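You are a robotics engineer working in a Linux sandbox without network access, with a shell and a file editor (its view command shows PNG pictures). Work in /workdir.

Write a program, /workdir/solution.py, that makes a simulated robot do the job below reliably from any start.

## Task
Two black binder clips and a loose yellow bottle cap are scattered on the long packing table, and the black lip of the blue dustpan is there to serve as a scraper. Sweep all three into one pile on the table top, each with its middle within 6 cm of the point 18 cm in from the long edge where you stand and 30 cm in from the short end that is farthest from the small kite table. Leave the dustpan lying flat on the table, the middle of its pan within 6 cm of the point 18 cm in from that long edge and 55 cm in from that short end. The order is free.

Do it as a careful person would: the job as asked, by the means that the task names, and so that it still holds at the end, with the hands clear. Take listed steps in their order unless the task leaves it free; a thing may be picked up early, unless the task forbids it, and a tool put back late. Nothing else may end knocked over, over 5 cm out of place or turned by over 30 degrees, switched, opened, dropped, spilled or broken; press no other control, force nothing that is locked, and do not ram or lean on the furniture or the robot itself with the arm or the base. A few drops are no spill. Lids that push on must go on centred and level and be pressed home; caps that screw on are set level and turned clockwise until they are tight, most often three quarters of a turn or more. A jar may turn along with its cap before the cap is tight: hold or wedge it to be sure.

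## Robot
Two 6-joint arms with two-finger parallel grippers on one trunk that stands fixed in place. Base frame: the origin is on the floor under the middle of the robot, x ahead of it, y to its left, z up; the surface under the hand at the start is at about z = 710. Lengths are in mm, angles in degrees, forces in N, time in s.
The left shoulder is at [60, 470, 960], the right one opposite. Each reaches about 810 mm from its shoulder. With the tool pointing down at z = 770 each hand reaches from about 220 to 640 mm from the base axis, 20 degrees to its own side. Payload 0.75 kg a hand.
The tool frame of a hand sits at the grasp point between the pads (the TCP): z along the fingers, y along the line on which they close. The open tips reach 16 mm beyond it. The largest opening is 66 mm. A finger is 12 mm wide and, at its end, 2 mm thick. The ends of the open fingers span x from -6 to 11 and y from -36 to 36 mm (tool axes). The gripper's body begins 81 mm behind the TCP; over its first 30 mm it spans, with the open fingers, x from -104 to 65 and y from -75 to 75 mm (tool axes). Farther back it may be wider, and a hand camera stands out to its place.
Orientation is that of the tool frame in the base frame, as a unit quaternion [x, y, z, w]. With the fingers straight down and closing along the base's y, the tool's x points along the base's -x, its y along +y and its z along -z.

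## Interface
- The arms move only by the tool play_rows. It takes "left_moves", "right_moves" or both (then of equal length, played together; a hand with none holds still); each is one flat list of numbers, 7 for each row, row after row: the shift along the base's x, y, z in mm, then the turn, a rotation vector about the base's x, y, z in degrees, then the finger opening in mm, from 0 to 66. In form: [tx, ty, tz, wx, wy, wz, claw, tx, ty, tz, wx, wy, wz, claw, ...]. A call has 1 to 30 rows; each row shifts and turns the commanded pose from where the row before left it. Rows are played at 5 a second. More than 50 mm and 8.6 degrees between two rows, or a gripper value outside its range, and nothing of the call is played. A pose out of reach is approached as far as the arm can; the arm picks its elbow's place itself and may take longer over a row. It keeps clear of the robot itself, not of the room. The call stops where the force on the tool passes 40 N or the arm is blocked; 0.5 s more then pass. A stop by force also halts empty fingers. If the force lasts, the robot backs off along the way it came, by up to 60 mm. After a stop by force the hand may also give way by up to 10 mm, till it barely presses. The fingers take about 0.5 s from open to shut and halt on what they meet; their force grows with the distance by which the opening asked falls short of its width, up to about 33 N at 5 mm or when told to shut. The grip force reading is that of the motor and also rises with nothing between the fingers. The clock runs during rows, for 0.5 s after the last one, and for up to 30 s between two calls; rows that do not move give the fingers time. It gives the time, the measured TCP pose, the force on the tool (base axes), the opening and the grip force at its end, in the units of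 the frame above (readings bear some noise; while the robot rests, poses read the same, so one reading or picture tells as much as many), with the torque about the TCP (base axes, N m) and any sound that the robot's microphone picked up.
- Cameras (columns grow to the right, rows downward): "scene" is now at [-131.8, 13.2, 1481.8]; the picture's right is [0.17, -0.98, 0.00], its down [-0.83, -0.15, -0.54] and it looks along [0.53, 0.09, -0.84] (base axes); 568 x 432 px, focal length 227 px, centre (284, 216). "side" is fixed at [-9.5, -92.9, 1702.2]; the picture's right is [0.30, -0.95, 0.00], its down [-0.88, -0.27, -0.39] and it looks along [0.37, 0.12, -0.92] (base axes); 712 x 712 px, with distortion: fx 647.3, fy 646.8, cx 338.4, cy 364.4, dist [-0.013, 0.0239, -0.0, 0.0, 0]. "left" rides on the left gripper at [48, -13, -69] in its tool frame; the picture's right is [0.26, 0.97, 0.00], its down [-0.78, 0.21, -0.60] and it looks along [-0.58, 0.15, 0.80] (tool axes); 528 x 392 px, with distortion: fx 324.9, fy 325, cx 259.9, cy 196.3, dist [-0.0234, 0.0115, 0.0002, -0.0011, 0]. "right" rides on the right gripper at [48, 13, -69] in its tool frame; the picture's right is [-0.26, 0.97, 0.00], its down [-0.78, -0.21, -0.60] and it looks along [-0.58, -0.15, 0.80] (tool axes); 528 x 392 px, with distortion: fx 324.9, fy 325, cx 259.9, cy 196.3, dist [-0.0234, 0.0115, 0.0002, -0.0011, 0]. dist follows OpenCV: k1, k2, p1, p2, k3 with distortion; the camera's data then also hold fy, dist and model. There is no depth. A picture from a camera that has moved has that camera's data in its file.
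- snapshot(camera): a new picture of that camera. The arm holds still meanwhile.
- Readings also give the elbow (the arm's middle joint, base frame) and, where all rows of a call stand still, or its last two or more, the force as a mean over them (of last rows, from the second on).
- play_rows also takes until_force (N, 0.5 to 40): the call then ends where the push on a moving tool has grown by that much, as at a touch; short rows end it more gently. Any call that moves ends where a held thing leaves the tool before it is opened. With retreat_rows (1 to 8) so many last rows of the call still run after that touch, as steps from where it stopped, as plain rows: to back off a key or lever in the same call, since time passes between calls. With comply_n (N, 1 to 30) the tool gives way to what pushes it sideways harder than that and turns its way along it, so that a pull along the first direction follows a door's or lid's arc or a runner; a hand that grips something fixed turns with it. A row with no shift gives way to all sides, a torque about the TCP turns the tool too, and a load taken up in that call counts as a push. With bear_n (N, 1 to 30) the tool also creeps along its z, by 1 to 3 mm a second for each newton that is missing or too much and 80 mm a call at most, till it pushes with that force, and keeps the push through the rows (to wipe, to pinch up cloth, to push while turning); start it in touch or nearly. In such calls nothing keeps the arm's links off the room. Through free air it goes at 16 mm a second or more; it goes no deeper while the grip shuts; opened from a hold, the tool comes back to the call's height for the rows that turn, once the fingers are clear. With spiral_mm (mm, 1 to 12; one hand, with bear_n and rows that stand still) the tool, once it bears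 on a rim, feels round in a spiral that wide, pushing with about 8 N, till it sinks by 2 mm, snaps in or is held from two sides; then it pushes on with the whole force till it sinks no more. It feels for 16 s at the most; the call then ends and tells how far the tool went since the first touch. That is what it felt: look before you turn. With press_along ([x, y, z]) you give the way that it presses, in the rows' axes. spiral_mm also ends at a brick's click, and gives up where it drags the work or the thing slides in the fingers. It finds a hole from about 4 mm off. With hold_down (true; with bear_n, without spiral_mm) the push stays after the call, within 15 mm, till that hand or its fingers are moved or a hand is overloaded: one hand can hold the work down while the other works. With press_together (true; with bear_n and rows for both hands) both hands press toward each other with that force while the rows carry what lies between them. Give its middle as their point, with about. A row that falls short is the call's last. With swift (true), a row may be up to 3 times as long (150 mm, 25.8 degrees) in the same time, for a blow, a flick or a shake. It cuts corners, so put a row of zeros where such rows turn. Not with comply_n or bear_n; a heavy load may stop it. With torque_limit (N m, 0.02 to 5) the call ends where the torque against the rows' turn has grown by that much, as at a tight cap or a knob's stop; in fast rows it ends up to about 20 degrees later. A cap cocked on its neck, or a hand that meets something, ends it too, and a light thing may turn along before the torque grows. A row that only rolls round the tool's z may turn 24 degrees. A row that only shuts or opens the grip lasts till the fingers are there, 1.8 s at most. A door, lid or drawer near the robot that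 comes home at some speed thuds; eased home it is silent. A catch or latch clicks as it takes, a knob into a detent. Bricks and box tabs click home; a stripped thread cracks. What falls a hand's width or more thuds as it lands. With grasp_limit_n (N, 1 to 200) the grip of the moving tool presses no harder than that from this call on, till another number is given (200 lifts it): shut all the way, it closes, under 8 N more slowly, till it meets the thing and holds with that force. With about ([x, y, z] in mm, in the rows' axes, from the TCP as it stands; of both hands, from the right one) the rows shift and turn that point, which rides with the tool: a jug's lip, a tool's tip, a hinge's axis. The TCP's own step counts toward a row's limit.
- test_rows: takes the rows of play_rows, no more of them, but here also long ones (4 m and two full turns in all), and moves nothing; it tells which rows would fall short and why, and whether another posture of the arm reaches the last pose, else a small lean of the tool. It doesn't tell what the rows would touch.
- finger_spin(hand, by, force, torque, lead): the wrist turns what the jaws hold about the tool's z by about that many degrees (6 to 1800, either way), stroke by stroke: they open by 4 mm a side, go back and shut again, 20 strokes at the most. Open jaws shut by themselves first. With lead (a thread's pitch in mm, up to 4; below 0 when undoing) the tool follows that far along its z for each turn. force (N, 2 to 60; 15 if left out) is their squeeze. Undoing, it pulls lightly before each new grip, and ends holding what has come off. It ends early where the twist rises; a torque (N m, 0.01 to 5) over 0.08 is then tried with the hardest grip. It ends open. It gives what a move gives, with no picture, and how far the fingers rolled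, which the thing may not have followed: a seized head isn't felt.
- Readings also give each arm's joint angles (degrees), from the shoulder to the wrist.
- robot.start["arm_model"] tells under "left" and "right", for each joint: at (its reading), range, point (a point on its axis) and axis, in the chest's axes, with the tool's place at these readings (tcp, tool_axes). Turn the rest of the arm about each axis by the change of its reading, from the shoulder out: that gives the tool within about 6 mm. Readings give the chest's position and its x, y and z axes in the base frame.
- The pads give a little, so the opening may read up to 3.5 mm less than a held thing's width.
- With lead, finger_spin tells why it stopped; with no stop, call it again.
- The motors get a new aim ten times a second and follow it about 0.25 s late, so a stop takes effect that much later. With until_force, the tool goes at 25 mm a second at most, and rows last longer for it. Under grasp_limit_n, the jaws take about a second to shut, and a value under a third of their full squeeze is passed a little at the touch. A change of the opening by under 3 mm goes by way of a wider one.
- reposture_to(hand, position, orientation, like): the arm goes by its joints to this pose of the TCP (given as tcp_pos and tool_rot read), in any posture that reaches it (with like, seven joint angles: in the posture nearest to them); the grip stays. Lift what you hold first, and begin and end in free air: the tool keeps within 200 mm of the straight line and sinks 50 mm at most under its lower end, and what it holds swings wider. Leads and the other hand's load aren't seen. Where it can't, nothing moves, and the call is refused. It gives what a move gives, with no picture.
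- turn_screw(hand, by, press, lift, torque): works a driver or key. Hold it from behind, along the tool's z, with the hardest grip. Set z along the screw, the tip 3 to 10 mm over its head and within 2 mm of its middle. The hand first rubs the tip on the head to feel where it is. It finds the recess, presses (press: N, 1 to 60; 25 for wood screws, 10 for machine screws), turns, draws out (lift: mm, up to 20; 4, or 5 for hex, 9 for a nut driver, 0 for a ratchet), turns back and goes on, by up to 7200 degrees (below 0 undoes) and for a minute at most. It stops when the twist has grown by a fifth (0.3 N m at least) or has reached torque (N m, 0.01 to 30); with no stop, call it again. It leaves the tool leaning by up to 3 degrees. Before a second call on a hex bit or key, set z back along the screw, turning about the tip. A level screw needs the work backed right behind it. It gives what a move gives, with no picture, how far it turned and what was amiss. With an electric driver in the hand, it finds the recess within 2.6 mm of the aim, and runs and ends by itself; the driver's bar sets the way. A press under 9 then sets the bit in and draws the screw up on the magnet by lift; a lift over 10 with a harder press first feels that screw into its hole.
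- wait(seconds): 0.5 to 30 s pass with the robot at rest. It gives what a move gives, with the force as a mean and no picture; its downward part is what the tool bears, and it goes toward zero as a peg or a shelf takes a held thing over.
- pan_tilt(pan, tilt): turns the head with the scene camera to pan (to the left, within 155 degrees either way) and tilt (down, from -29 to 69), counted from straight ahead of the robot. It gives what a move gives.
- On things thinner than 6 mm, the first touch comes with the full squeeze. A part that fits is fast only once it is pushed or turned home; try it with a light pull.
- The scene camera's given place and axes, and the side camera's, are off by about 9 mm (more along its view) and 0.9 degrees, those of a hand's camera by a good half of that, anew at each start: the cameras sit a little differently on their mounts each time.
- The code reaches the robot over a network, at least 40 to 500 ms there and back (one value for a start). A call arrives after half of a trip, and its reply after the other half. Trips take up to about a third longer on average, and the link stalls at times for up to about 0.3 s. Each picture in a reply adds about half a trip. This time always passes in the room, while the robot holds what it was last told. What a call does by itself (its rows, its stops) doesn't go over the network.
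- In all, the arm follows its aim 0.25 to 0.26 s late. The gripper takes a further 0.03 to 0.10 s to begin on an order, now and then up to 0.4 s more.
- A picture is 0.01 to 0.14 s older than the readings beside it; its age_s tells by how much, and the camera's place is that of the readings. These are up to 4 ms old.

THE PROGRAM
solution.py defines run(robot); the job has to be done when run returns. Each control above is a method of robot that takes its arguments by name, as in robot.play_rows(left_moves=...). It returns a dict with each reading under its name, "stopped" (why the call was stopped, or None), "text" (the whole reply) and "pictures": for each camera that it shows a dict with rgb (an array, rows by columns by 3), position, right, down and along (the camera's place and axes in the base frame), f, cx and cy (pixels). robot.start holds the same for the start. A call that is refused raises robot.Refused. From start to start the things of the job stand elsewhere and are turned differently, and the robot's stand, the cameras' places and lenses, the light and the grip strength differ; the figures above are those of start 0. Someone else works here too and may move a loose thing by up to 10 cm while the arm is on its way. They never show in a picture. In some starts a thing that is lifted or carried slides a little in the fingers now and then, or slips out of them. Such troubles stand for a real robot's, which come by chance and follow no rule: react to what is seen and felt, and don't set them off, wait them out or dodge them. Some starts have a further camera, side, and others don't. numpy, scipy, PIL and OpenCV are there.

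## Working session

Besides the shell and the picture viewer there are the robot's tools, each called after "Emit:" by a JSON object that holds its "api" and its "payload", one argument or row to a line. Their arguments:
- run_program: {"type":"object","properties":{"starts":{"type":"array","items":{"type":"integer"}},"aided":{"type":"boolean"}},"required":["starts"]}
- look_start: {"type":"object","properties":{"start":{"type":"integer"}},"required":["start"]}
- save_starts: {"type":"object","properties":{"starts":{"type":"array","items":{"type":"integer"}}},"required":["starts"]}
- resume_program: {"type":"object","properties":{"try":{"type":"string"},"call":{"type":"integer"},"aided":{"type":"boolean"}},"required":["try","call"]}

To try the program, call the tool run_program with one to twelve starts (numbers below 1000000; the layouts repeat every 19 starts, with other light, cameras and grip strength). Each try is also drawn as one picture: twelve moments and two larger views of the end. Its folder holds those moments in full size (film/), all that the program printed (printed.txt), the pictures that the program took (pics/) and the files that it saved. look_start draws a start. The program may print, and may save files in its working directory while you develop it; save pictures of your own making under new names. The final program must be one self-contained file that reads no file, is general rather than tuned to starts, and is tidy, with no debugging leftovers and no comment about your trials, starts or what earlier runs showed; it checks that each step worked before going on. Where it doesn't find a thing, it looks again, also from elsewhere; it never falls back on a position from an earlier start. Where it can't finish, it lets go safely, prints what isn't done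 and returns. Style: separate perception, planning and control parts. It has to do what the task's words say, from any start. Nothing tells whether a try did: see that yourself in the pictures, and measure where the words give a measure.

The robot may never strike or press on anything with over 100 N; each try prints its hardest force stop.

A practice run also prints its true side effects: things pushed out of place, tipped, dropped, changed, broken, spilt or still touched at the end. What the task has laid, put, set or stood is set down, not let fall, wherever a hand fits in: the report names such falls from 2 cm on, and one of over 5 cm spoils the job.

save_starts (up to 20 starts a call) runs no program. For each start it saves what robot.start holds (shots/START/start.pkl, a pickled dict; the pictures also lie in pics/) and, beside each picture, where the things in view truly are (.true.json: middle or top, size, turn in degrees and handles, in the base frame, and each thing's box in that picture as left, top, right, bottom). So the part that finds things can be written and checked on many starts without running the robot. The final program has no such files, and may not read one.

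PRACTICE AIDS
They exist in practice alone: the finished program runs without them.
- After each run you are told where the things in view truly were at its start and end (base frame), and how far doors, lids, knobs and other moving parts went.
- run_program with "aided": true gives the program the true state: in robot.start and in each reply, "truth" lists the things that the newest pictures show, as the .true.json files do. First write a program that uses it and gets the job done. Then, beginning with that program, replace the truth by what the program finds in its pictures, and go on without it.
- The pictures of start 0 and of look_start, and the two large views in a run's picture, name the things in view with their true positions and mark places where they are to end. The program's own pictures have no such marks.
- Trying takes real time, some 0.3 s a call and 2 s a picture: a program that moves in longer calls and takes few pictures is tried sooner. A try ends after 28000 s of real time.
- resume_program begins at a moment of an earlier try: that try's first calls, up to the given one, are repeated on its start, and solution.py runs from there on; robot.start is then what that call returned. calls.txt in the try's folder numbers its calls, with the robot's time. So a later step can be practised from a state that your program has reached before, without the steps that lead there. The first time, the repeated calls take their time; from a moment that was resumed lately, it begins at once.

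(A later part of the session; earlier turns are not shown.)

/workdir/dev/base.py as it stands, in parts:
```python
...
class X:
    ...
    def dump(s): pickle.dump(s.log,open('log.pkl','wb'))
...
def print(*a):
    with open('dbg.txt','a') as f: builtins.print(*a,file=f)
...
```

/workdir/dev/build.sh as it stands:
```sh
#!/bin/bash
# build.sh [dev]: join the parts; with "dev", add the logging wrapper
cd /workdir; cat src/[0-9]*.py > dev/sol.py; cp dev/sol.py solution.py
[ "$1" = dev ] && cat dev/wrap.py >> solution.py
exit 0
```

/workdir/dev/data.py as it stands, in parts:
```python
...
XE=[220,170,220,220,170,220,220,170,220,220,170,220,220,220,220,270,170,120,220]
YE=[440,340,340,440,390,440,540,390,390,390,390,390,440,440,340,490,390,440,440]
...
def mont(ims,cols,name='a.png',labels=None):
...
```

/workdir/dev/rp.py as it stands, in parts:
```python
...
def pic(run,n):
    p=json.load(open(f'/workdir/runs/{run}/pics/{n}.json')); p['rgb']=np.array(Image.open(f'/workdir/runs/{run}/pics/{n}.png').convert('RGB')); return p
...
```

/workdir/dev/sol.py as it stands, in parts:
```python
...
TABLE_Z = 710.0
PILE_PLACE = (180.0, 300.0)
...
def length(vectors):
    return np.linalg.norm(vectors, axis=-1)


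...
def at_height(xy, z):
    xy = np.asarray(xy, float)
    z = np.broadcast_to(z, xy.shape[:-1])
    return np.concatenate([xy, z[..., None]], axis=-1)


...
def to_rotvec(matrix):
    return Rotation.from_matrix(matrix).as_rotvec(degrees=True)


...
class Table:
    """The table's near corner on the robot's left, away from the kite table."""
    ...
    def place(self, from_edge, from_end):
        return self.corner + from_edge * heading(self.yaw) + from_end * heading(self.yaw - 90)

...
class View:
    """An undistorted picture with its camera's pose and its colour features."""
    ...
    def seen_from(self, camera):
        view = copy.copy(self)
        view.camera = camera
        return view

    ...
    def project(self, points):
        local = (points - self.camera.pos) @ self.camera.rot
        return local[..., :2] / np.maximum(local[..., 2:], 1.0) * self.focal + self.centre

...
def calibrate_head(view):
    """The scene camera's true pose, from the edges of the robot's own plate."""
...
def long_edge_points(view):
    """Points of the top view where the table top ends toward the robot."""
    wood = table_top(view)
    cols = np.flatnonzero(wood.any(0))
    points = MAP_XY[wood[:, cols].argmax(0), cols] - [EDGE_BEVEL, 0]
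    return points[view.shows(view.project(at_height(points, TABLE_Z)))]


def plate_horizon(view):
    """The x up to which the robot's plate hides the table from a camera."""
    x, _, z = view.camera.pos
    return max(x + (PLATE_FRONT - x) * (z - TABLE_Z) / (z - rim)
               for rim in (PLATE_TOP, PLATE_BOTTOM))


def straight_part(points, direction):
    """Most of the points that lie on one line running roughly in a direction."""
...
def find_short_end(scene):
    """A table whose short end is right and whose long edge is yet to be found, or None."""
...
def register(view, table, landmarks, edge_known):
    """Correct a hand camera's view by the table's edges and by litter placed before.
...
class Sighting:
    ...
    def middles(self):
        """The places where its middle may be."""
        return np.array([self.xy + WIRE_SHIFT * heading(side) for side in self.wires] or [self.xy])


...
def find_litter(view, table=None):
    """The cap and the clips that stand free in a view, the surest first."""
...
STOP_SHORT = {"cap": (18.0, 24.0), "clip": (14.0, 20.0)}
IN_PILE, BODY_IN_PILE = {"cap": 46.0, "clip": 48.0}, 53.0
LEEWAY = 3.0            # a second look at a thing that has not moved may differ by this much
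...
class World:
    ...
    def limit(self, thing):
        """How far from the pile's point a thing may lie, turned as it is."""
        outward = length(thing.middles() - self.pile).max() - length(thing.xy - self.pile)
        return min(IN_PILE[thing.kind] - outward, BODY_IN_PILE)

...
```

View /workdir/runs/044_start285001/pics/115_scene.png

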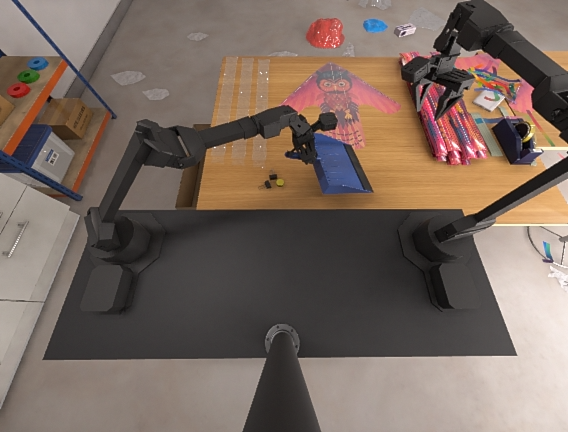

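```bash
cd /workdir/dev && cat rp.py | head -40; ls ../runs/045_start665001/pics | head -20; ls ../runs/045_start665001; cat sim.py | head -80; tail -5 simE586.txt
```

```text
from sol import *
import json,sys
from PIL import Image
from data import mont
def pic(run,n):
    p=json.load(open(f'/workdir/runs/{run}/pics/{n}.json')); p['rgb']=np.array(Image.open(f'/workdir/runs/{run}/pics/{n}.png').convert('RGB')); return p
def show(p,v,pan,px,k=5):
    sh=pan_shapes(v,pan); c=np.vstack(sh); lo=np.maximum(c.min(0).astype(int)-12,0); hi=c.max(0).astype(int)+12
    im=cv2.resize(p['rgb'][lo[1]:hi[1],lo[0]:hi[0]],None,fx=k,fy=k,interpolation=cv2.INTER_CUBIC)
    T=lambda q:np.round((q-lo+0.5)*k-0.5).astype(np.int32)
    for s in sh: cv2.polylines(im,[cv2.convexHull(T(s))],True,(0,255,0),1)
    for q in T(px): cv2.circle(im,q.tolist(),1,(255,0,0),-1)
    return im
if __name__=='__main__':
    ims=[]
    for n in sys.argv[2:]:
        p=pic(sys.argv[1],n+'_scene'); v=View(p); c=calibrate_head(v); print(n,'cal',((c.pos-v.camera.pos)@c.rot).round(1),to_rotvec(c.rot@v.camera.rot.T).round(2)); scene=v.seen_from(c)
        blue=blue_on_table(scene); middle=scene.ground(np.argwhere(blue).mean(0)[::-1],TABLE_Z+20); R=[]
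        for yaw in range(0,360,30):
            pan_at=lambda x:pan_pose(middle+x[:2]+145*heading(yaw+x[2]),wrap(yaw+x[2]))
            x,share=match_outline(scene,blue,pan_at,[40,40,20],(5,0.7)); R.append((share,pan_mismatch(scene,pan_at(x)),pan_at(x)))
        R.sort(key=lambda r:3*r[1]-r[0]); print(blue.sum(),[(round(r[0],2),round(float(r[1]),3),round(float(r[2].yaw))) for r in R[:6]])
        ims.append(show(p,scene,R[0][2],zero_crossings(pan_background(scene,blue),ndimage.binary_dilation(blue,iterations=2))))
    mont(ims,2)
000_left.json
000_left.png
000_right.json
000_right.png
000_scene.json
000_scene.png
000_side.json
000_side.png
005_scene.json
005_scene.png
006_left.json
006_left.png
007_scene.json
007_scene.png
008_left.json
008_left.png
011_scene.json
011_scene.png
012_right.json
012_right.png
calls.txt
film
film.png
pics
printed.txt
solution.py
from sol import *
from data import *
import time,sys,pickle,os
np.set_printoptions(suppress=True,precision=0,linewidth=200)
if not os.path.exists('worlds.pkl'):
    W=[]
    for k,D in survey().items():
        v=View(D['scene_ahead']); v=v.seen_from(calibrate_head(v)); T={(t['name'],tuple(t.get('centre',[]))):t for n in D if isinstance(D[n],dict) and n!='start' for t in D[n]['truth']}.values()
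        tb=(np.array([D['xe'],D['ye']],float),0.); L=[('cap' if t['name']=='lid' else 'clip',np.array(t['centre'][:2]),1) for t in T if t['name'] in('lid','binder clip')]
        pan=find_pan(v); W.append((tb,find_clutter(v,Table(*tb),find_litter(v,Table(*tb)),pan),L,pan.pos[:2],pan.yaw))
    pickle.dump(W,open('worlds.pkl','wb'))
import sol; World=lambda *a: sol.World(*a,dict.fromkeys(HANDS,float(os.environ.get('R',FULL_REACH))))
W=pickle.load(open('worlds.pkl','rb')); eye=np.array([-142,0,1471.])
DR=[]
def sim(w,pan):
    out=[]; hand='right'; hold=False; n=0; done=[]
    for it in range(25):
        if not hold:
            if not w.strays() and w.pan_in_place(pan): return out,True
            r=plan_pick_up(w,hand,pan)
            if r is None: hand=OTHER[hand]; r=plan_pick_up(w,hand,pan)
            if r is None: return out+['NOPICK %s %d'%(pan.point([-171,0,0])[:2],pan.yaw)],False
            out.append('%s(l%d s%d)'%(hand[0].upper(),r.lean,r.slide)); tool=r.stages(40)[-1][0]; hold=True; n+=1; continue
        pl=[t.xy for t in w.litter]; way=plan_stand_aside(w,hand,tool,40,eye,pl)
        if way: tool=way[-1]; out.append('v%d'%hiding(hand,tool,pan_held_by(tool,40),eye,pl))
        s=StrokePlanner(hand,40,30 if n==1 else 60,done).next_stroke(w); r=None
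        if s is None:
            r=None if w.strays() else plan_lay_down(w,hand,40)
            if r is None: r=plan_lay_down(w,hand,40,OTHER[hand])
            if r is None: s=StrokePlanner(hand,40,np.inf,done).next_stroke(w); out.append('forced')
            if r is None and s is None: return out+['STUCK'],False
        way=plan_carry(w,hand,tool,s.stages(40)[0][0] if s else r.stages(40)[-1][0],40)
        if way is None: out.append('NOWAY')
        elif len(way)>1: out.append('hub')
        if s:
            tool=s.stages(40)[-1][0]; E=[s.meeting(t)[0] for t in w.litter]; DR.append((hand,s))
            mv=''.join(str(i) for i,(t,e) in enumerate(zip(w.litter,E)) if length(t.xy-e)>1)
            for t,e in zip(w.litter,E): t.xy=e
            out.append('%s%s:%d%s/p%d/sc%d/T%d'%(('B' if s.bank else '')+('drag' if s.drawn else 'push'),mv,wrap(s.course),'k%d'%round(s.front-s.course) if abs(s.front-s.course)>1 else '',s.pitch,s.score,-clutter_score(w,s[None])[0]))
        else:
            pan=pan_pose(r.lip,r.yaw); out.append('lay%s y%d l%d s%d'%(pan.point(PAN_MIDDLE)[:2]-w.pan_goal,r.yaw,r.lean,r.slide)); hold=False; hand=OTHER[hand]
    return out,False
if __name__=='__main__':
  ims=[]
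  for k,(tb,c,L,lip,yaw) in enumerate(W):
    t=time.time(); out,ok=sim(World(Table(*tb),c,[Sighting(*l) for l in sorted(L,key=lambda l:(l[0],-l[1][1]))]),pan_pose(lip,yaw)); print(k,ok,'%.1fs'%(time.time()-t),' '.join(out))
    im=np.full(c.shape+(3,),255,np.uint8); im[Table(*tb).inset(MAP_XY)>0]=(230,200,150); im[c>0]=(170,170,220); im[MAP_XY[...,0]<169]//=2
    px=lambda p:np.round((np.array(p)-MAP_ORIGIN)/2).astype(np.int32)[...,::-1]
    for l in L: cv2.circle(im,px(l[1]).tolist(),7,(0,0,0),-1)
    cv2.circle(im,px(Table(*tb).place(180,300)).tolist(),30,(0,150,0))
    for h,s in DR:
        e=s.landing_points(np.array([-121.5,121.5])); d=s.lip_at(s.travel)-s.start; col=(255,0,0) if h=='right' else (0,0,255)
        cv2.polylines(im,[px([e[0],e[1],e[1]+d,e[0]+d]).copy()],True,col); cv2.polylines(im,[px(e).copy()],False,col,2)
    DR.clear(); ims.append(im[::-1,::-1][90:,50:490])
  mont(ims,4,labels=range(19))
14 True 7.7s R(l0 s0) drag02:138/p47/sc158/T0 v0 push0:55/p55/sc121/T0 v0 lay[ 0. 32.] y-60 l8 s0 L(l24 s0) v0 drag1:-68/p55/sc181/T32 v0 hub lay[ 0. 24.] y-60 l24 s0
15 True 6.3s R(l8 s0) push02:60/p31/sc132/T0 v0 lay[ -0. -32.] y-30 l8 s0 L(l24 s0) v0 drag01:-21k11/p47/sc202/T0 v0 drag2:146/p39/sc145/T0 v0 lay[0. 0.] y-60 l16 s0
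16 True 12.4s R(l8 s35) lay[0. 0.] y-90 l8 s0 L(l24 s0) v0 Bdrag1:-70/p47/sc196/T22 v0 drag0:60/p31/sc144/T0 v0 Bdrag2:176/p39/sc108/T44 v0 lay[0. 0.] y-75 l24 s35
17 True 12.6s R(l8 s35) push02:129k11/p47/sc123/T0 hub lay[64. -0.] y-105 l-8 s0 L(l24 s0) drag0:59k-11/p31/sc215/T0 v0 Bdrag1:-96/p39/sc112/T43 v0 lay[ 0. -0.] y-105 l24 s70
18 True 11.1s R(l0 s0) hub lay[  0. -32.] y-90 l0 s0 L(l24 s0) v0 drag0:53/p39/sc156/T0 v0 drag1:-51/p55/sc147/T17 v0 drag2:136/p39/sc145/T7 v0 lay[0. 0.] y-60 l16 s0
```

```bash
cd /workdir/dev && cat > marg.py <<'E'
from rp import *
from data import XE,YE
import glob,os
D='''044 285000 381 161 414 127 382 119
044 285001 341 72 400 39 354 7
044 285002 365 47 418 28 377 18
044 285003 412 156 410 99 378 126
044 285004 364 116 355 64 329 75
044 285005 386 178 394 139 381 117
044 285006 403 260 410 201 380 224
044 285007 381 100 383 65 339 72
044 285008 417 78 433 96 380 52
044 285009 390 118 411 81 367 82
044 285014 400 79 413 38 389 26
044 285016 330 90 357 113 327 63
045 285010 352 123 355 83 328 78
045 285011 426 121 416 68 378 81
045 285012 406 174 435 132 375 132
045 285013 388 163 416 120 387 117
045 285015 442 213 455 185 432 168
045 285017 342 147 340 113 299 110
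045 285018 370 147 403 107 359 124
045 665016 322 101 358 113 316 72
045 665014 400 79 397 32 375 22
045 665004 358 114 391 65 335 78
045 665001 343 67 403 43 353 7
045 665007 353 103 381 83 335 65'''
E=[];M=[]
for l in D.split('\n'):
    r,s,*v=l.split(); run=f'{r}_start{s}'; k=int(s)%19; X=np.reshape(list(map(float,v)),(3,2))
    true=Table(np.array([XE[k],YE[k]]),0.).place(*PILE_PLACE)
    N=[os.path.basename(f)[:-4] for f in sorted(glob.glob(f'../runs/{run}/pics/*.png')) if '000_' not in os.path.basename(f)]
    S=[n for n in N if 'scene' in n]; v=View(pic(run,S[0])); cam=calibrate_head(v); v=v.seen_from(cam)
    T=find_short_end(v); L=find_litter(v,T)
    for n in [n for n in N if 'left' in n or 'right' in n]:
        p=pic(run,n)
        if p['position'][2]<980 or int(n[:3])<int(S[1][:3]): pass
        f=register(View(p),T,L,False)
        if f: break
    T=f[1]; pile=T.place(*PILE_PLACE); E.append(pile-true)
    L=find_litter(View(pic(run,S[-1])).seen_from(cam),T); o=[]
    for t in L:
        c=X[2:] if t.kind=='cap' else X[:2]; x=c[np.abs(length(c-t.xy)-(0 if t.kind=='cap' else 14)).argmin()]
        e=length(t.middles()-pile).max(); o.append('%s est %d true %d'%(t.kind,e,length(x-true))); M.append((t.kind=='cap',e,length(x-true)))
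    print(s,n,(pile-true).round(1),o)
E=np.array(E);M=np.array(M); print(E.mean(0),E.std(0))
for c in (0,1):
    m=M[(M[:,0]==c)&(M[:,2]>25)]; d=m[:,2]-m[:,1]; print(c,len(d),d.mean().round(1),d.std().round(1),np.sort(d)[-5:].round(1))
E
python3 marg.py
```

```text
285000 006_left [-1.2 -1. ] ['cap est 23 true 27', 'clip est 28 true 28', 'clip est 19 true 19']
285001 006_left [ 4.9 -0.8] ['cap est 31 true 33', 'clip est 40 true 50', 'clip est 35 true 33']
285002 006_left [ 1.5 -1.3] ['cap est 29 true 31', 'clip est 40 true 35', 'clip est 17 true 21']
285003 006_left [ 2.2 -1.8] ['cap est 25 true 26', 'clip est 41 true 42', 'clip est 22 true 20']
285004 009_left [11.4 -1.3] ['cap est 32 true 25', 'clip est 30 true 26', 'clip est 24 true 29']
285005 006_left [-1.4 -1.4] ['cap est 25 true 29', 'clip est 17 true 6', 'clip est 41 true 40']
285006 006_left [-0.2 -0.5] ['cap est 22 true 25', 'clip est 22 true 20', 'clip est 42 true 40']
285007 006_left [ 4.8 -0.2] ['cap est 22 true 21', 'clip est 38 true 32', 'clip est 49 true 41']
285008 006_left [ 1.  -0.4] ['cap est 43 true 42', 'clip est 22 true 20', 'clip est 29 true 33']
285009 006_left [ 0.1 -1.1] ['cap est 32 true 33', 'clip est 26 true 14', 'clip est 32 true 29']
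285014 006_left [ 0.5 -0.6] ['cap est 15 true 17', 'clip est 24 true 13', 'clip est 37 true 39']
285016 006_left [ 2.1 -1.9] ['cap est 35 true 35', 'clip est 38 true 20', 'clip est 22 true 24']
285010 006_left [ 4.  -2.8] ['cap est 26 true 25', 'clip est 35 true 33', 'clip est 33 true 8']
285011 006_left [ 2.3 -0.3] ['cap est 21 true 23', 'clip est 35 true 40', 'clip est 24 true 27']
285012 006_left [-1.7 -2.2] ['cap est 22 true 26', 'clip est 35 true 35', 'clip est 34 true 34']
285013 006_left [-0.5 -1.6] ['cap est 22 true 26', 'clip est 36 true 25', 'clip est 26 true 25']
285015 006_left [-3.4 -1.9] ['cap est 24 true 28', 'clip est 29 true 7', 'clip est 28 true 24']
285017 009_left [ 6.9 -1.6] ['cap est 29 true 30', 'clip est 43 true 48', 'clip est 40 true 42']
285018 006_left [-1.  -2.3] ['cap est 39 true 44', 'clip est 40 true 33', 'clip est 31 true 30']
665016 006_left [ 2.6 -0.6] ['cap est 38 true 38', 'clip est 27 true 24', 'clip est 48 true 30']
665014 006_left [2.8 0.3] ['cap est 29 true 30', 'clip est 27 true 8', 'clip est 36 true 39']
665004 009_left [10.8 -1.8] ['cap est 27 true 19', 'clip est 38 true 48', 'clip est 25 true 25']
665001 006_left [4.  0.1] ['cap est 32 true 33', 'clip est 29 true 27', 'clip est 44 true 53']
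665007 006_left [ 5.1 -0.7] ['cap est 29 true 29', 'clip est 33 true 31', 'clip est 28 true 13']
[ 2.40901332 -1.15904706] [3.60698369 0.7905553 ]
0 32 -0.5 5.7 [4.7 5.2 8.3 9.4 9.8]
1 20 1.5 2.6 [3.8 4.1 4.3 4.7 4.8]
```

```bash
cd /workdir/dev && sed -n '/^def long_edge_points/,/^def plate_horizon/p' sol.py; cat > edg.py <<'E'
from rp import *
from data import XE,YE
import glob,os
ims=[]
for run,n in (('044_start285004','009_left'),('045_start665004','009_left'),('044_start285001','006_left'),('045_start285017','009_left')):
    k=int(run.split('start')[1])%19; TT=Table(np.array([XE[k],YE[k]]),0.)
    v=View(pic(run,'005_scene')); v=v.seen_from(calibrate_head(v)); T=find_short_end(v); L=find_litter(v,T)
    p=pic(run,n); h=View(p); g,T2=register(h,T,L,False)
    print(run,'cam',(g.camera.pos-h.camera.pos).round(1),to_rotvec(g.camera.rot@h.camera.rot.T).round(2),'marks',[(t.kind,t.xy.round()) for t in L],'seen',[(t.kind,t.xy.round()) for t in find_litter(g)],'edge',(T2.place(0,300)-TT.place(0,300)).round(1),'horizon',plate_horizon(g).round())
    im=cv2.resize(p['rgb'],None,fx=1.5,fy=1.5)
    e=straight_part(long_edge_points(h),90.)
    for q in h.project(at_height(e,TABLE_Z))[::4]: cv2.circle(im,np.round(q*1.5).astype(int).tolist(),1,(255,0,0),-1)
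    ims.append(im)
mont(ims,2)
E
python3 edg.py
```

```text
def long_edge_points(view):
    """Points of the top view where the table top ends toward the robot."""
    wood = table_top(view)
    cols = np.flatnonzero(wood.any(0))
    points = MAP_XY[wood[:, cols].argmax(0), cols] - [EDGE_BEVEL, 0]
    return points[view.shows(view.project(at_height(points, TABLE_Z)))]


def plate_horizon(view):
044_start285004 cam [-11.6  -9.2  -0.5] [-0.47 -4.51  2.12] marks [('cap', array([272., -21.])), ('clip', array([481., -91.])), ('clip', array([432., 193.]))] seen [('cap', array([271., -22.])), ('clip', array([433., 193.])), ('clip', array([482., -91.]))] edge [11.4 -1.9] horizon 90.0
045_start665004 cam [-8.4 -6.8 -3.3] [-0.02 -4.16  2.11] marks [('cap', array([272., -21.])), ('clip', array([432., 193.])), ('clip', array([480., -90.]))] seen [('cap', array([270., -21.])), ('clip', array([433., 192.])), ('clip', array([481., -90.]))] edge [10.8 -2.5] horizon 88.0
044_start285001 cam [ -3.  -12.2  -5.4] [-1.    2.31  2.09] marks [('cap', array([271., -71.])), ('clip', array([460., -87.]))] seen [('cap', array([271., -71.])), ('clip', array([461., -87.])), ('clip', array([243.,  64.]))] edge [ 4.9 -1.9] horizon 139.0
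045_start285017 cam [-1.8 -0.6 -7. ] [-1.66 -0.98 -0.14] marks [('clip', array([385.,   2.])), ('clip', array([344., 327.]))] seen [('cap', array([214.,  23.])), ('clip', array([350., 327.])), ('clip', array([384.,   1.]))] edge [ 6.9 -2.1] horizon 86.0
```

View /workdir/pics/a.png

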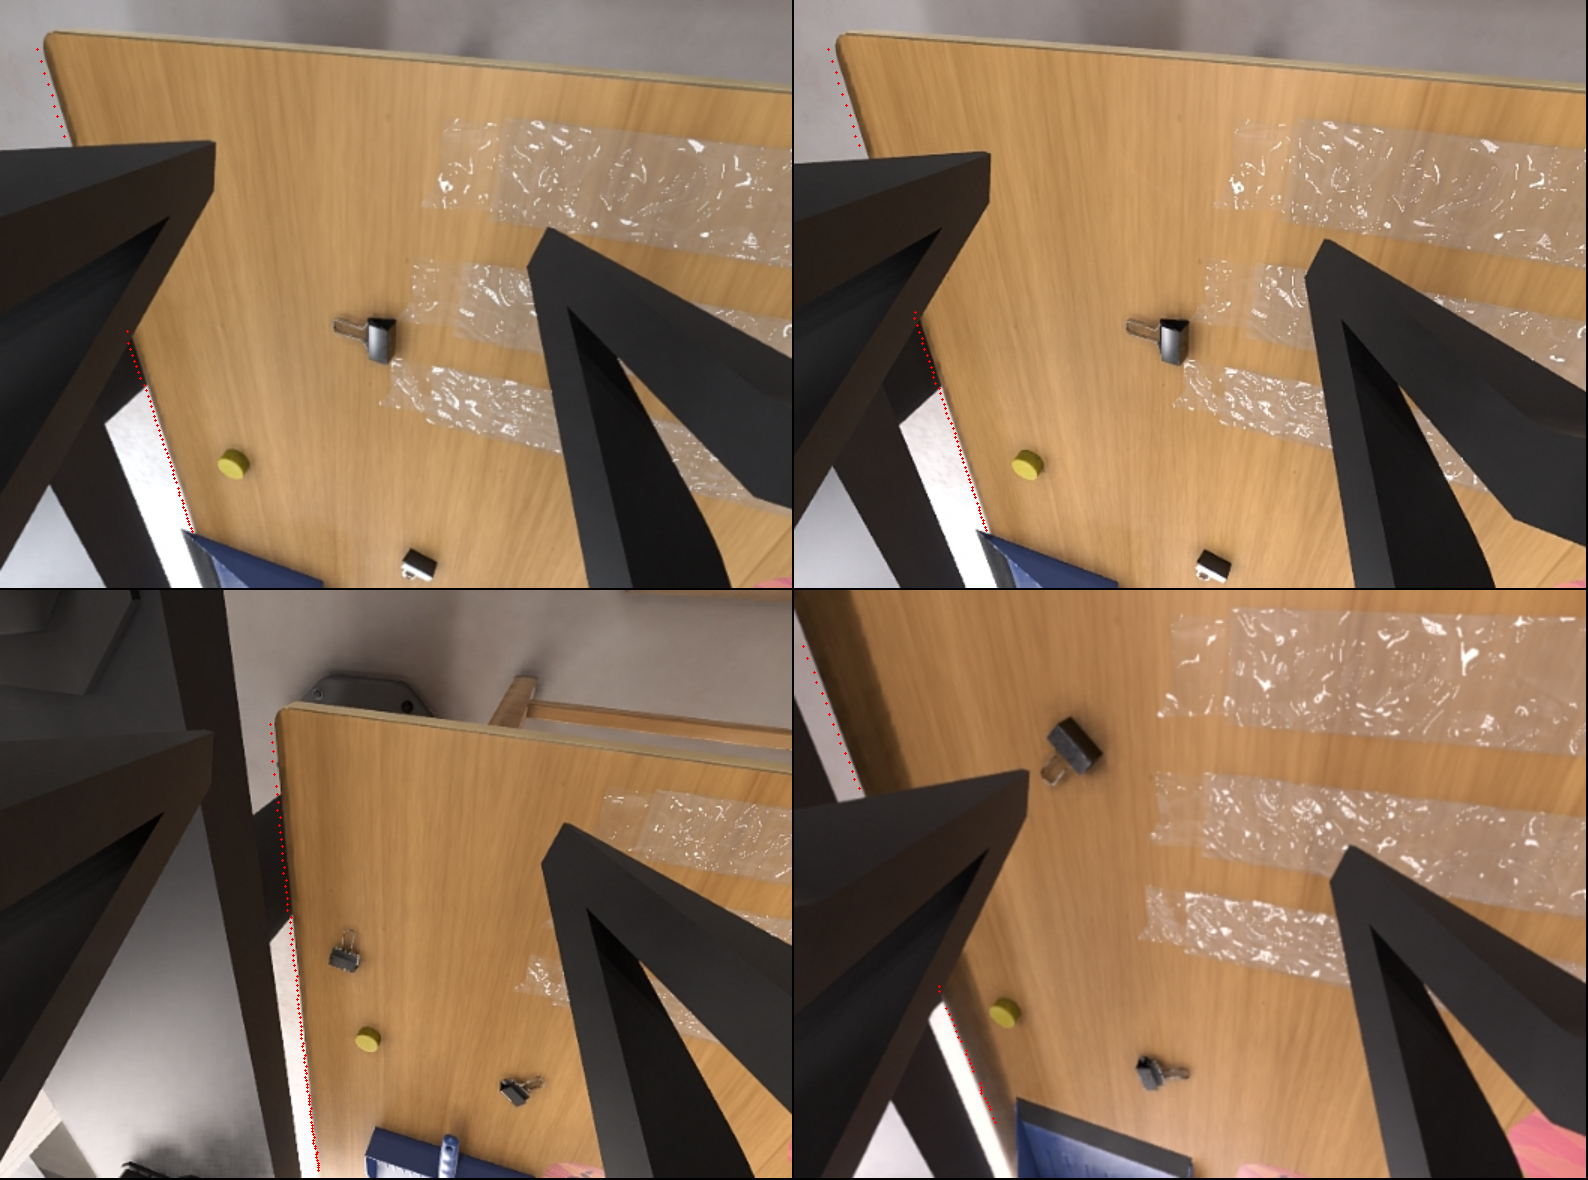

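```bash
cd /workdir/dev && cat > edg2.py <<'E'
from rp import *
from data import XE,YE
import glob,os,pickle
from multiprocessing import Pool
def one(run):
    try:
        k=int(run.split('start')[1])%19; true=Table(np.array([XE[k],YE[k]]),0.).place(*PILE_PLACE)
        N=[os.path.basename(f)[:-4] for f in sorted(glob.glob(f'../runs/{run}/pics/*.png')) if '000_' not in os.path.basename(f)]
        if N[:2]!=['005_scene','006_left']: return None
        v=View(pic(run,N[0])); v=v.seen_from(calibrate_head(v)); T=find_short_end(v); L=find_litter(v,T)
        for n in N[1:4]:
            if 'scene' in n: return (run,'NONE')
            f=register(View(pic(run,n)),T,L,False)
            if f:
                c=f[0].camera.pos; return (run,n,k,XE[k],(c[0]-XE[k])/(c[2]-710),*(f[1].place(*PILE_PLACE)-true))
    except Exception as e: return (run,repr(e))
seen={}
for r in sorted(os.listdir('../runs')):
    if int(r[:3])>=20 and os.path.exists(f'../runs/{r}/pics/005_scene.png'): seen[r.split('start')[1]]=r
with Pool(2) as p: R=[r for r in p.map(one,list(seen.values())) if r]
pickle.dump(R,open(sys.argv[1],'wb'))
print([r for r in R if len(r)==2]); R=[r for r in R if len(r)>2]; print(len(R))
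for key in sorted({(r[3],r[1][4:],r[4]>0.9) for r in R}):
    A=np.array([r[4:] for r in R if (r[3],r[1][4:],r[4]>0.9)==key]); print(key,len(A),'slope %.2f'%A[:,0].mean(),'dx mean %.1f sd %.1f min %.1f max %.1f'%(A[:,1].mean(),A[:,1].std(),A[:,1].min(),A[:,1].max()),'dy %.1f'%A[:,2].mean())
E
OMP_NUM_THREADS=1 python3 edg2.py edgA.pkl
```

```text
[('020_start5704', 'NONE')]
160
(120, 'left', np.True_) 12 slope 1.44 dx mean -2.3 sd 4.7 min -9.3 max 6.9 dy -2.0
(170, 'left', np.False_) 48 slope 0.57 dx mean 4.1 sd 1.2 min 1.2 max 6.1 dy -1.0
(170, 'left', np.True_) 6 slope 1.22 dx mean 10.8 sd 0.7 min 9.9 max 11.7 dy -1.4
(220, 'left', np.False_) 88 slope 0.45 dx mean 0.3 sd 1.4 min -3.0 max 2.9 dy -0.9
(270, 'left', np.False_) 6 slope 0.34 dx mean -3.4 sd 0.6 min -4.0 max -2.4 dy -1.8
```

```bash
cd /workdir/runs && cut -c1-170 043_start380000/dbg.txt | grep -v SEEN | sed -n 1,200p | awk 'NR<=45 || /SWEEP|LAY|PICK|PRINT|END|hold/' | head -90; tail -12 043_start380000/dbg.txt | cut -c1-170
```

```text
  5   9.2 TABLE pile (398.1,138.9) yaw 0.11
  6   9.2 PICK right lean 8 slide 35 pan lip (539,-247) yaw 4.0 true (541,-249) 3.9
  9  16.0   over (-1.2,1.8,-2.0) (-2.4,-1.2,7.3)
 14  22.3     r 3 tcp(306,-266,771) op22 F7 lip(542,-249) z(0,0) y3 p0 rel(0,-8,0) g(-237,-1,61) l(320,30) b(359,332) b(484,26)
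 15  24.0     r 5 tcp(347,-263,778) op22 F13 lip(581,-246) z(1,2) y3 p1 rel(0,-9,0) g(-237,-1,61)
 16  27.9     r 16 tcp(398,-261,943) op21 F11 lip(616,-252) z(114,116) y2 p14 rel(0,-22,1) g(-241,0,61)
 17  27.9   hold (-2.7,0.3,-17.3) (-0.5,-0.0,-0.9) hinge 22.3
 18  27.9   hold (3.0,-1.7,-3.4) (0.0,0.0,0.3) hinge 21.9
 18  27.9 LAY right lip (399,-261) yaw -90 lean -8 slide (0)
 19  34.2     r 16 tcp(401,-82,992) op21 F23 lip(403,-256) z(105,105) y-90 p30 rel(0,-24,0) g(-240,-2,63)
 20  34.2   hold (-0.4,7.0,1.0) (0.0,-2.2,-0.5) hinge 24.9
 21  38.0     r 13 tcp(400,-61,850) op22 F20 lip(400,-264) z(0,0) y-89 p19 rel(0,-12,0) g(-238,0,64)
 22  40.1     r 7 tcp(400,-35,779) op22 F20 lip(403,-268) z(0,1) y-89 p1 rel(0,7,-1) g(-234,0,64)
 23  41.0     r 1 tcp(401,-33,773) op22 F22 lip(404,-266) z(0,0) y-89 p0 rel(0,8,-1) g(-234,0,63)
 24  42.8     r 3 tcp(401,-33,770) op66 F17 lip(404,-266) z(0,0) y-89 p0 rel(0,8,-1) g(-234,-1,61)
 27  50.4 PICK left lean 24 slide 0 pan lip (404,-262) yaw -89.3 true (404,-266) -89.4
 30  55.3   over (-3.8,0.8,-0.3) (-0.8,-0.3,3.8)
 35  61.9     l 3 tcp(408,-31,772) op21 F16 lip(404,-266) z(0,0) y-90 p0 rel(1,-24,1) g(-235,2,62)
 36  63.4     l 4 tcp(405,-34,775) op21 F9 lip(401,-268) z(0,0) y-90 p0 rel(0,-25,1) g(-235,2,62)
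 37  66.3     l 11 tcp(403,-50,901) op0 F9 lip(395,-240) z(0,0) y-90 p0 rel(0,-24,2) g(-191,6,191)
 37  66.3 PRINT Trying again: the dustpan left the fingers
 38  68.0     l 3 tcp(403,-50,905) op65 F9 lip(395,-240) z(0,0) y-90 p0 rel(1,-24,1) g(-190,6,195)
 41  72.2 PICK left lean 24 slide 0 pan lip (395,-236) yaw -90.6 true (395,-240) -90.6
 44  77.0   over (-2.7,0.4,-2.5) (-1.2,-0.2,3.6)
 49  83.6     l 3 tcp(400,-5,754) op21 F24 lip(394,-241) z(0,0) y-90 p0 rel(0,-24,0) g(-237,2,44)
 50  84.9     l 3 tcp(399,-6,771) op21 F11 lip(389,-240) z(0,0) y-91 p4 rel(0,-28,1) g(-237,2,43)
 51  88.1     l 12 tcp(401,-24,904) op21 F12 lip(391,-231) z(61,61) y-92 p21 rel(0,-46,1) g(-242,2,46)
 52  88.1   hold (-5.6,-6.5,-0.1) (-0.0,-1.2,-0.8) hinge 47.0
 53  88.1   hold (-0.6,-0.1,1.0) (-0.0,-0.0,0.1) hinge 47.0
 54  90.8     l 6 tcp(445,4,935) op22 F35 lip(527,-167) z(68,74) y-62 p28 rel(2,-45,0) g(-240,3,46)
 55  90.8   hold (-4.0,2.6,2.7) (0.2,-0.4,0.7) hinge 46.8
 55  90.8 SWEEP left drag (352,382)->(378,169) yaw 97 pitch 47 skew 0 bank 0 score 168 exp (321,29) (491,38) (381,150)
 56  97.7     l 27 tcp(380,261,966) op22 F19 lip(360,395) z(59,53) y95 p44 rel(-1,-45,1) g(-237,-1,50)
 57  97.7   hold (0.9,-2.2,-0.4) (0.4,-3.6,-0.9) hinge 45.8
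 58  99.7     l 3 tcp(377,264,940) op22 F6 lip(343,389) z(35,15) y97 p45 rel(-4,-45,-2) g(-238,-1,51)
 59 101.2     l 4 tcp(378,268,910) op22 F18 lip(351,408) z(12,0) y96 p41 rel(-3,-38,-1) g(-236,-1,50)
 60 103.7     l 9 tcp(392,156,908) op22 F19 lip(359,306) z(17,1) y96 p37 rel(-4,-31,-1) g(-237,-2,56) l(320,30) b(361,306) b(484,26)
 61 106.3     l 9 tcp(407,47,907) op22 F12 lip(373,197) z(16,0) y96 p37 rel(-4,-30,-1) g(-237,-3,56) l(320,30) b(374,204) b(484,26)
 62 107.4     l 2 tcp(399,68,906) op22 F29 lip(365,222) z(20,4) y97 p36 rel(-3,-29,-2) g(-236,-3,56) l(320,30) b(375,203) b(484,26)
 63 109.5     l 7 tcp(406,69,967) op22 F19 lip(373,241) z(96,82) y96 p30 rel(-4,-29,-1) g(-237,-3,55)
 64 109.5   hold (1.4,0.3,-8.6) (-0.3,2.2,-0.7) hinge 30.3
 65 111.6     l 4 tcp(485,129,981) op22 F28 lip(458,260) z(74,62) y97 p43 rel(-2,-30,-2) g(-237,-2,56)
 66 111.6   hold (2.2,-0.2,-2.2) (0.1,-0.6,0.7) hinge 30.9
 66 111.6 SWEEP left drag (292,-11)->(367,95) yaw -125 pitch 39 skew 0 bank 0 score 155 exp (388,124) (373,186) (491,38)
 67 119.1     l 30 tcp(437,230,979) op22 F27 lip(528,110) z(72,79) y-49 p39 rel(2,-32,2) g(-240,2,54)
 69 123.3   hold (4.1,9.0,-2.3) (1.7,2.5,-0.4) hinge 29.0
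 76 135.3   hold (0.4,-1.7,0.3) (0.1,0.2,0.4) hinge 23.5
 78 137.2   hold (0.0,2.0,3.8) (-0.8,-1.2,0.1) hinge 27.6
 78 137.2 SWEEP left drag (509,-46)->(407,94) yaw -53 pitch 31 skew 0 bank 0 score 140 exp (384,128) (373,186) (422,133)
 80 141.2   hold (-10.0,-1.8,-1.3) (-0.1,0.2,0.6) hinge 30.0
 87 153.5   hold (4.8,-5.5,1.7) (0.3,-0.5,0.1) hinge 25.4
 89 155.7   hold (-6.3,5.3,-0.2) (0.1,-0.1,-0.3) hinge 26.3
 89 155.7 SWEEP left push (345,236)->(381,171) yaw -61 pitch 55 skew 0 bank 0 score 93 exp (391,121) (416,138) (387,159)
 91 158.4   hold (-2.8,4.6,3.7) (0.2,-0.3,-1.1) hinge 25.1
 98 167.6   hold (-1.2,-1.2,1.1) (0.7,-1.3,0.5) hinge 12.7
100 169.5   hold (-1.3,1.6,1.7) (-0.0,0.1,-0.3) hinge 11.5
100 169.5 LAY left lip (458,-189) yaw -60 lean 8 slide (0)
102 173.8   hold (1.0,-9.3,-6.0) (-1.2,2.1,1.1) hinge 32.0
103 175.6 PRINT Trying again: the left arm stopped: stopped in row 3 (left hand): the force on the tool passed its limit at 40 N (the readings are from after the stop); t
104 175.6   hold (2.3,1.2,-2.3) (-0.4,0.6,-0.3) hinge 32.2
104 175.6 LAY left lip (458,-213) yaw -60 lean 16 slide (0)
106 177.8   hold (1.9,-3.5,2.0) (0.1,-0.1,0.1) hinge 32.3
113 190.3 PRINT The clips and the cap are in the pile, and the dustpan lies at its place.
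113 190.3 END l(389,106) b(403,150) b(421,119) pan middle (4,-1)
104 175.6   hold (2.3,1.2,-2.3) (-0.4,0.6,-0.3) hinge 32.2
104 175.6 SEEN cap(391,107):32/46 clip(389,138):9/34 clip(423,132):25/40
104 175.6 LAY left lip (458,-213) yaw -60 lean 16 slide (0)
105 177.8     l 3 tcp(363,-26,935) op22 F34 lip(463,-221) z(109,116) y-60 p14 rel(2,-31,1) g(-241,5,53)
106 177.8   hold (1.9,-3.5,2.0) (0.1,-0.1,0.1) hinge 32.3
107 181.2     l 11 tcp(356,-17,809) op22 F8 lip(462,-217) z(0,0) y-60 p10 rel(0,-28,1) g(-241,5,54)
108 182.9     l 5 tcp(350,-7,766) op22 F7 lip(461,-218) z(0,0) y-61 p0 rel(0,-17,1) g(-239,5,55)
109 183.8     l 1 tcp(350,-7,764) op22 F14 lip(463,-218) z(0,0) y-60 p0 rel(0,-17,1) g(-239,4,54)
110 185.9     l 3 tcp(350,-6,764) op66 F2 lip(462,-219) z(0,0) y-60 p0 rel(0,-16,1) g(-241,5,54)
113 190.3 SEEN cap(391,107):32/46 clip(389,139):9/34 clip(423,132):25/40
113 190.3 PRINT The clips and the cap are in the pile, and the dustpan lies at its place.
113 190.3 END l(389,106) b(403,150) b(421,119) pan middle (4,-1)
```

```bash
cd /workdir && sed -i 's/^IN_PILE, BODY_IN_PILE = {"cap": 46.0, "clip": 48.0}, 53.0/IN_PILE, BODY_IN_PILE = 45.0, 52.0/; s/IN_PILE\[thing.kind\]/IN_PILE/' src/20_planning.py && grep -n "IN_PILE" src/*.py && cat src/[0-9]*.py > dev/sol.py && cd dev && python3 sim.py > simF.txt; diff <(sed -E 's/ [0-9.]+s / /; s/\/sc-?[0-9]+//g' simE586.txt) <(sed -E 's/ [0-9.]+s / /; s/\/sc-?[0-9]+//g' simF.txt)
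```

```text
src/20_planning.py:27:IN_PILE, BODY_IN_PILE = 45.0, 52.0
src/20_planning.py:65:        return min(IN_PILE - outward, BODY_IN_PILE)
```

```bash
cd /workdir && dev/build.sh && cp -r src dev/src_v11 && diff /tmp/final_v10.py solution.py; md5sum solution.py
```

```text
732c732
< IN_PILE, BODY_IN_PILE = {"cap": 46.0, "clip": 48.0}, 53.0
---
> IN_PILE, BODY_IN_PILE = 45.0, 52.0
770c770
<         return min(IN_PILE[thing.kind] - outward, BODY_IN_PILE)
---
>         return min(IN_PILE - outward, BODY_IN_PILE)
88aa51d090ea5d21f501aefb56a1d3de  solution.py
```

Emit:
{"api": "run_program", "payload": {
  "starts": [95000,95001,95002,95003,95004,95005,95006,95007,95008,95009,95016,95017]
}}

```text
start 95000: the program ran to its end; ended at 170 s after 85 calls; force stops 0; side effects: none; picture: runs/047_start95000/film.png
truly, at the start (base frame, mm): binder clip middle [359.0, 332.0, 718.0], turned 10.0 degrees; packing table front top [350.0, -310.0, 710.0], turned -90.0 degrees; binder clip middle [484.0, 26.0, 718.0], turned 141.0 degrees; lid middle [320.0, 30.0, 717.0], turned -90.0 degrees; dustpan middle [370.0, -261.0, 742.0], turned 4.0 degrees
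truly, at the end (base frame, mm): binder clip middle [382.0, 166.0, 718.0], turned -13.0 degrees; packing table front top [350.0, -310.0, 710.0], turned -90.0 degrees; binder clip middle [415.0, 129.0, 718.0], turned 161.0 degrees; lid middle [384.0, 121.0, 717.0], turned -99.0 degrees; dustpan middle [380.0, -67.0, 742.0], turned -61.0 degrees
The clips and the cap are in the pile, and the dustpan lies at its place.

start 95001: the program ran to its end; ended at 226 s after 127 calls; force stops 0; side effects: none; picture: runs/047_start95001/film.png
truly, at the start (base frame, mm): binder clip middle [241.0, 77.0, 718.0], turned -7.0 degrees; packing table front top [300.0, -410.0, 710.0], turned -90.0 degrees; binder clip middle [473.0, -76.0, 718.0], turned -43.0 degrees; lid middle [270.0, -70.0, 717.0], turned -90.0 degrees; dustpan middle [405.0, -322.0, 742.0], turned -88.0 degrees
truly, at the end (base frame, mm): binder clip middle [341.0, 75.0, 718.0], turned 39.0 degrees; packing table front top [300.0, -410.0, 710.0], turned -90.0 degrees; binder clip middle [382.0, 54.0, 718.0], turned -50.0 degrees; lid middle [346.0, 27.0, 717.0], turned -98.0 degrees; dustpan middle [351.0, -165.0, 742.0], turned -75.0 degrees
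The clips and the cap are in the pile, and the dustpan lies at its place.

start 95002: the program ran to its end; ended at 158 s after 95 calls; force stops 0; side effects: none; picture: runs/047_start95002/film.png
truly, at the start (base frame, mm): binder clip middle [337.0, 146.0, 718.0], turned 130.0 degrees; packing table front top [350.0, -410.0, 710.0], turned -90.0 degrees; binder clip middle [545.0, -66.0, 718.0], turned -130.0 degrees; lid middle [320.0, -70.0, 717.0], turned -90.0 degrees; dustpan middle [316.0, -332.0, 742.0], turned 86.0 degrees
truly, at the end (base frame, mm): binder clip middle [363.0, 52.0, 718.0], turned 113.0 degrees; packing table front top [350.0, -410.0, 710.0], turned -90.0 degrees; binder clip middle [418.0, 33.0, 718.0], turned -138.0 degrees; lid middle [379.0, 25.0, 717.0], turned -80.0 degrees; dustpan middle [387.0, -147.0, 742.0], turned -61.0 degrees
Trying again: the right arm stopped: stopped in row 16 (right hand): the held thing left the tool; the commanded pose is now the measured one
The clips and the cap are in the pile, and the dustpan lies at its place.

start 95003: the program ran to its end; ended at 172 s after 94 calls; force stops 0; side effects: none; picture: runs/047_start95003/film.png
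truly, at the start (base frame, mm): binder clip middle [442.0, 338.0, 718.0], turned 169.0 degrees; packing table front top [350.0, -310.0, 710.0], turned -90.0 degrees; binder clip middle [524.0, -85.0, 718.0], turned 110.0 degrees; lid middle [320.0, 30.0, 717.0], turned -90.0 degrees; dustpan middle [333.0, -236.0, 742.0], turned -86.0 degrees
truly, at the end (base frame, mm): binder clip middle [407.0, 169.0, 718.0], turned 170.0 degrees; packing table front top [350.0, -310.0, 710.0], turned -90.0 degrees; binder clip middle [395.0, 114.0, 718.0], turned 133.0 degrees; lid middle [372.0, 133.0, 717.0], turned -96.0 degrees; dustpan middle [383.0, -68.0, 742.0], turned -61.0 degrees
The clips and the cap are in the pile, and the dustpan lies at its place.

start 95004: the program ran to its end; ended at 152 s after 82 calls; force stops 0; side effects: none; picture: runs/047_start95004/film.png
truly, at the start (base frame, mm): binder clip middle [417.0, 196.0, 718.0], turned 90.0 degrees; packing table front top [300.0, -360.0, 710.0], turned -90.0 degrees; binder clip middle [478.0, -105.0, 718.0], turned 163.0 degrees; lid middle [270.0, -20.0, 717.0], turned -90.0 degrees; dustpan middle [322.0, -336.0, 742.0], turned -179.0 degrees
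truly, at the end (base frame, mm): binder clip middle [364.0, 110.0, 718.0], turned 63.0 degrees; packing table front top [300.0, -360.0, 710.0], turned -90.0 degrees; binder clip middle [364.0, 62.0, 718.0], turned 152.0 degrees; lid middle [337.0, 78.0, 717.0], turned -97.0 degrees; dustpan middle [362.0, -111.0, 742.0], turned -75.0 degrees
The clips and the cap are in the pile, and the dustpan lies at its place.

start 95005: the program ran to its end; ended at 185 s after 85 calls; force stops 0; side effects: none; picture: runs/047_start95005/film.png
truly, at the start (base frame, mm): binder clip middle [340.0, 313.0, 718.0], turned -51.0 degrees; packing table front top [350.0, -310.0, 710.0], turned -90.0 degrees; binder clip middle [509.0, 136.0, 718.0], turned 68.0 degrees; lid middle [320.0, 30.0, 717.0], turned -90.0 degrees; dustpan middle [393.0, -301.0, 742.0], turned 88.0 degrees
truly, at the end (base frame, mm): binder clip middle [395.0, 173.0, 718.0], turned -55.0 degrees; packing table front top [350.0, -310.0, 710.0], turned -90.0 degrees; binder clip middle [410.0, 135.0, 718.0], turned 81.0 degrees; lid middle [382.0, 117.0, 717.0], turned -87.0 degrees; dustpan middle [382.0, -69.0, 742.0], turned -61.0 degrees
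The clips and the cap are in the pile, and the dustpan lies at its place.

start 95006: the program ran to its end; ended at 151 s after 84 calls; force stops 0; side effects: none; picture: runs/047_start95006/film.png
truly, at the start (base frame, mm): binder clip middle [314.0, 371.0, 718.0], turned 152.0 degrees; packing table front top [350.0, -210.0, 710.0], turned -90.0 degrees; binder clip middle [545.0, 71.0, 718.0], turned 111.0 degrees; lid middle [320.0, 130.0, 717.0], turned -90.0 degrees; dustpan middle [365.0, -252.0, 742.0], turned 0.0 degrees
truly, at the end (base frame, mm): binder clip middle [377.0, 257.0, 718.0], turned 97.0 degrees; packing table front top [350.0, -210.0, 710.0], turned -90.0 degrees; binder clip middle [413.0, 216.0, 718.0], turned 158.0 degrees; lid middle [388.0, 214.0, 717.0], turned -87.0 degrees; dustpan middle [377.0, 35.0, 742.0], turned -64.0 degrees
The clips and the cap are in the pile, and the dustpan lies at its place.

start 95007: the program ran to its end; ended at 135 s after 79 calls; force stops 0; side effects: none; picture: runs/047_start95007/film.png
truly, at the start (base frame, mm): binder clip middle [422.0, 299.0, 718.0], turned 134.0 degrees; packing table front top [300.0, -360.0, 710.0], turned -90.0 degrees; binder clip middle [447.0, 51.0, 718.0], turned -40.0 degrees; lid middle [270.0, -20.0, 717.0], turned -90.0 degrees; dustpan middle [313.0, -286.0, 742.0], turned -93.0 degrees
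truly, at the end (base frame, mm): binder clip middle [364.0, 103.0, 718.0], turned 160.0 degrees; packing table front top [300.0, -360.0, 710.0], turned -90.0 degrees; binder clip middle [376.0, 70.0, 718.0], turned -32.0 degrees; lid middle [332.0, 59.0, 717.0], turned -110.0 degrees; dustpan middle [352.0, -113.0, 742.0], turned -76.0 degrees
The clips and the cap are in the pile, and the dustpan lies at its place.

start 95008: the program ran to its end; ended at 211 s after 93 calls; force stops 0; side effects: none; picture: runs/047_start95008/film.png
truly, at the start (base frame, mm): binder clip middle [335.0, 329.0, 718.0], turned -160.0 degrees; packing table front top [350.0, -360.0, 710.0], turned -90.0 degrees; binder clip middle [551.0, -63.0, 718.0], turned 34.0 degrees; lid middle [320.0, -20.0, 717.0], turned -90.0 degrees; dustpan middle [401.0, -320.0, 742.0], turned -3.0 degrees
truly, at the end (base frame, mm): binder clip middle [397.0, 99.0, 718.0], turned -157.0 degrees; packing table front top [350.0, -360.0, 710.0], turned -90.0 degrees; binder clip middle [388.0, 55.0, 718.0], turned 94.0 degrees; lid middle [376.0, 81.0, 717.0], turned -91.0 degrees; dustpan middle [385.0, -121.0, 742.0], turned -61.0 degrees
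The clips and the cap are in the pile, and the dustpan lies at its place.

start 95009: the program ran to its end; ended at 168 s after 86 calls; force stops 1, the hardest at 40 N; side effects: none; picture: runs/047_start95009/film.png
truly, at the start (base frame, mm): binder clip middle [251.0, 206.0, 718.0], turned 111.0 degrees; packing table front top [350.0, -360.0, 710.0], turned -90.0 degrees; binder clip middle [527.0, -92.0, 718.0], turned -167.0 degrees; lid middle [320.0, -20.0, 717.0], turned -90.0 degrees; dustpan middle [339.0, -379.0, 742.0], turned 87.0 degrees
truly, at the end (base frame, mm): binder clip middle [401.0, 109.0, 718.0], turned 139.0 degrees; packing table front top [350.0, -360.0, 710.0], turned -90.0 degrees; binder clip middle [412.0, 72.0, 718.0], turned 138.0 degrees; lid middle [375.0, 76.0, 717.0], turned -93.0 degrees; dustpan middle [383.0, -116.0, 742.0], turned -60.0 degrees
Trying again: the right arm stopped: stopped in row 12 (right hand): the force on the tool passed its limit at 40 N (the readings are from after the stop); the commanded pose is now the measured one
The clips and the cap are in the pile, and the dustpan lies at its place.

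start 95016: the program ran to its end; ended at 190 s after 97 calls; force stops 0; side effects: none; picture: runs/047_start95016/film.png
truly, at the start (base frame, mm): binder clip middle [252.0, 314.0, 718.0], turned 153.0 degrees; packing table front top [300.0, -360.0, 710.0], turned -90.0 degrees; binder clip middle [494.0, 98.0, 718.0], turned 104.0 degrees; lid middle [270.0, -20.0, 717.0], turned -90.0 degrees; dustpan middle [309.0, -394.0, 742.0], turned 90.0 degrees
truly, at the end (base frame, mm): binder clip middle [337.0, 104.0, 718.0], turned -137.0 degrees; packing table front top [300.0, -360.0, 710.0], turned -90.0 degrees; binder clip middle [376.0, 105.0, 718.0], turned 84.0 degrees; lid middle [330.0, 78.0, 717.0], turned -104.0 degrees; dustpan middle [360.0, -108.0, 742.0], turned -90.0 degrees
The clips and the cap are in the pile, and the dustpan lies at its place.

start 95017: the program ran to its end; ended at 205 s after 118 calls; force stops 0; side effects: none; picture: runs/047_start95017/film.png
truly, at the start (base frame, mm): binder clip middle [335.0, 320.0, 718.0], turned 133.0 degrees; packing table front top [250.0, -310.0, 710.0], turned -90.0 degrees; binder clip middle [403.0, 6.0, 718.0], turned -74.0 degrees; lid middle [220.0, 30.0, 717.0], turned -90.0 degrees; dustpan middle [310.0, -318.0, 742.0], turned 90.0 degrees
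truly, at the end (base frame, mm): binder clip middle [315.0, 133.0, 718.0], turned -163.0 degrees; packing table front top [250.0, -310.0, 710.0], turned -90.0 degrees; binder clip middle [304.0, 104.0, 718.0], turned -136.0 degrees; lid middle [261.0, 121.0, 717.0], turned -91.0 degrees; dustpan middle [322.0, -58.0, 742.0], turned -102.0 degrees
The clips and the cap are in the pile, and the dustpan lies at its place.
```

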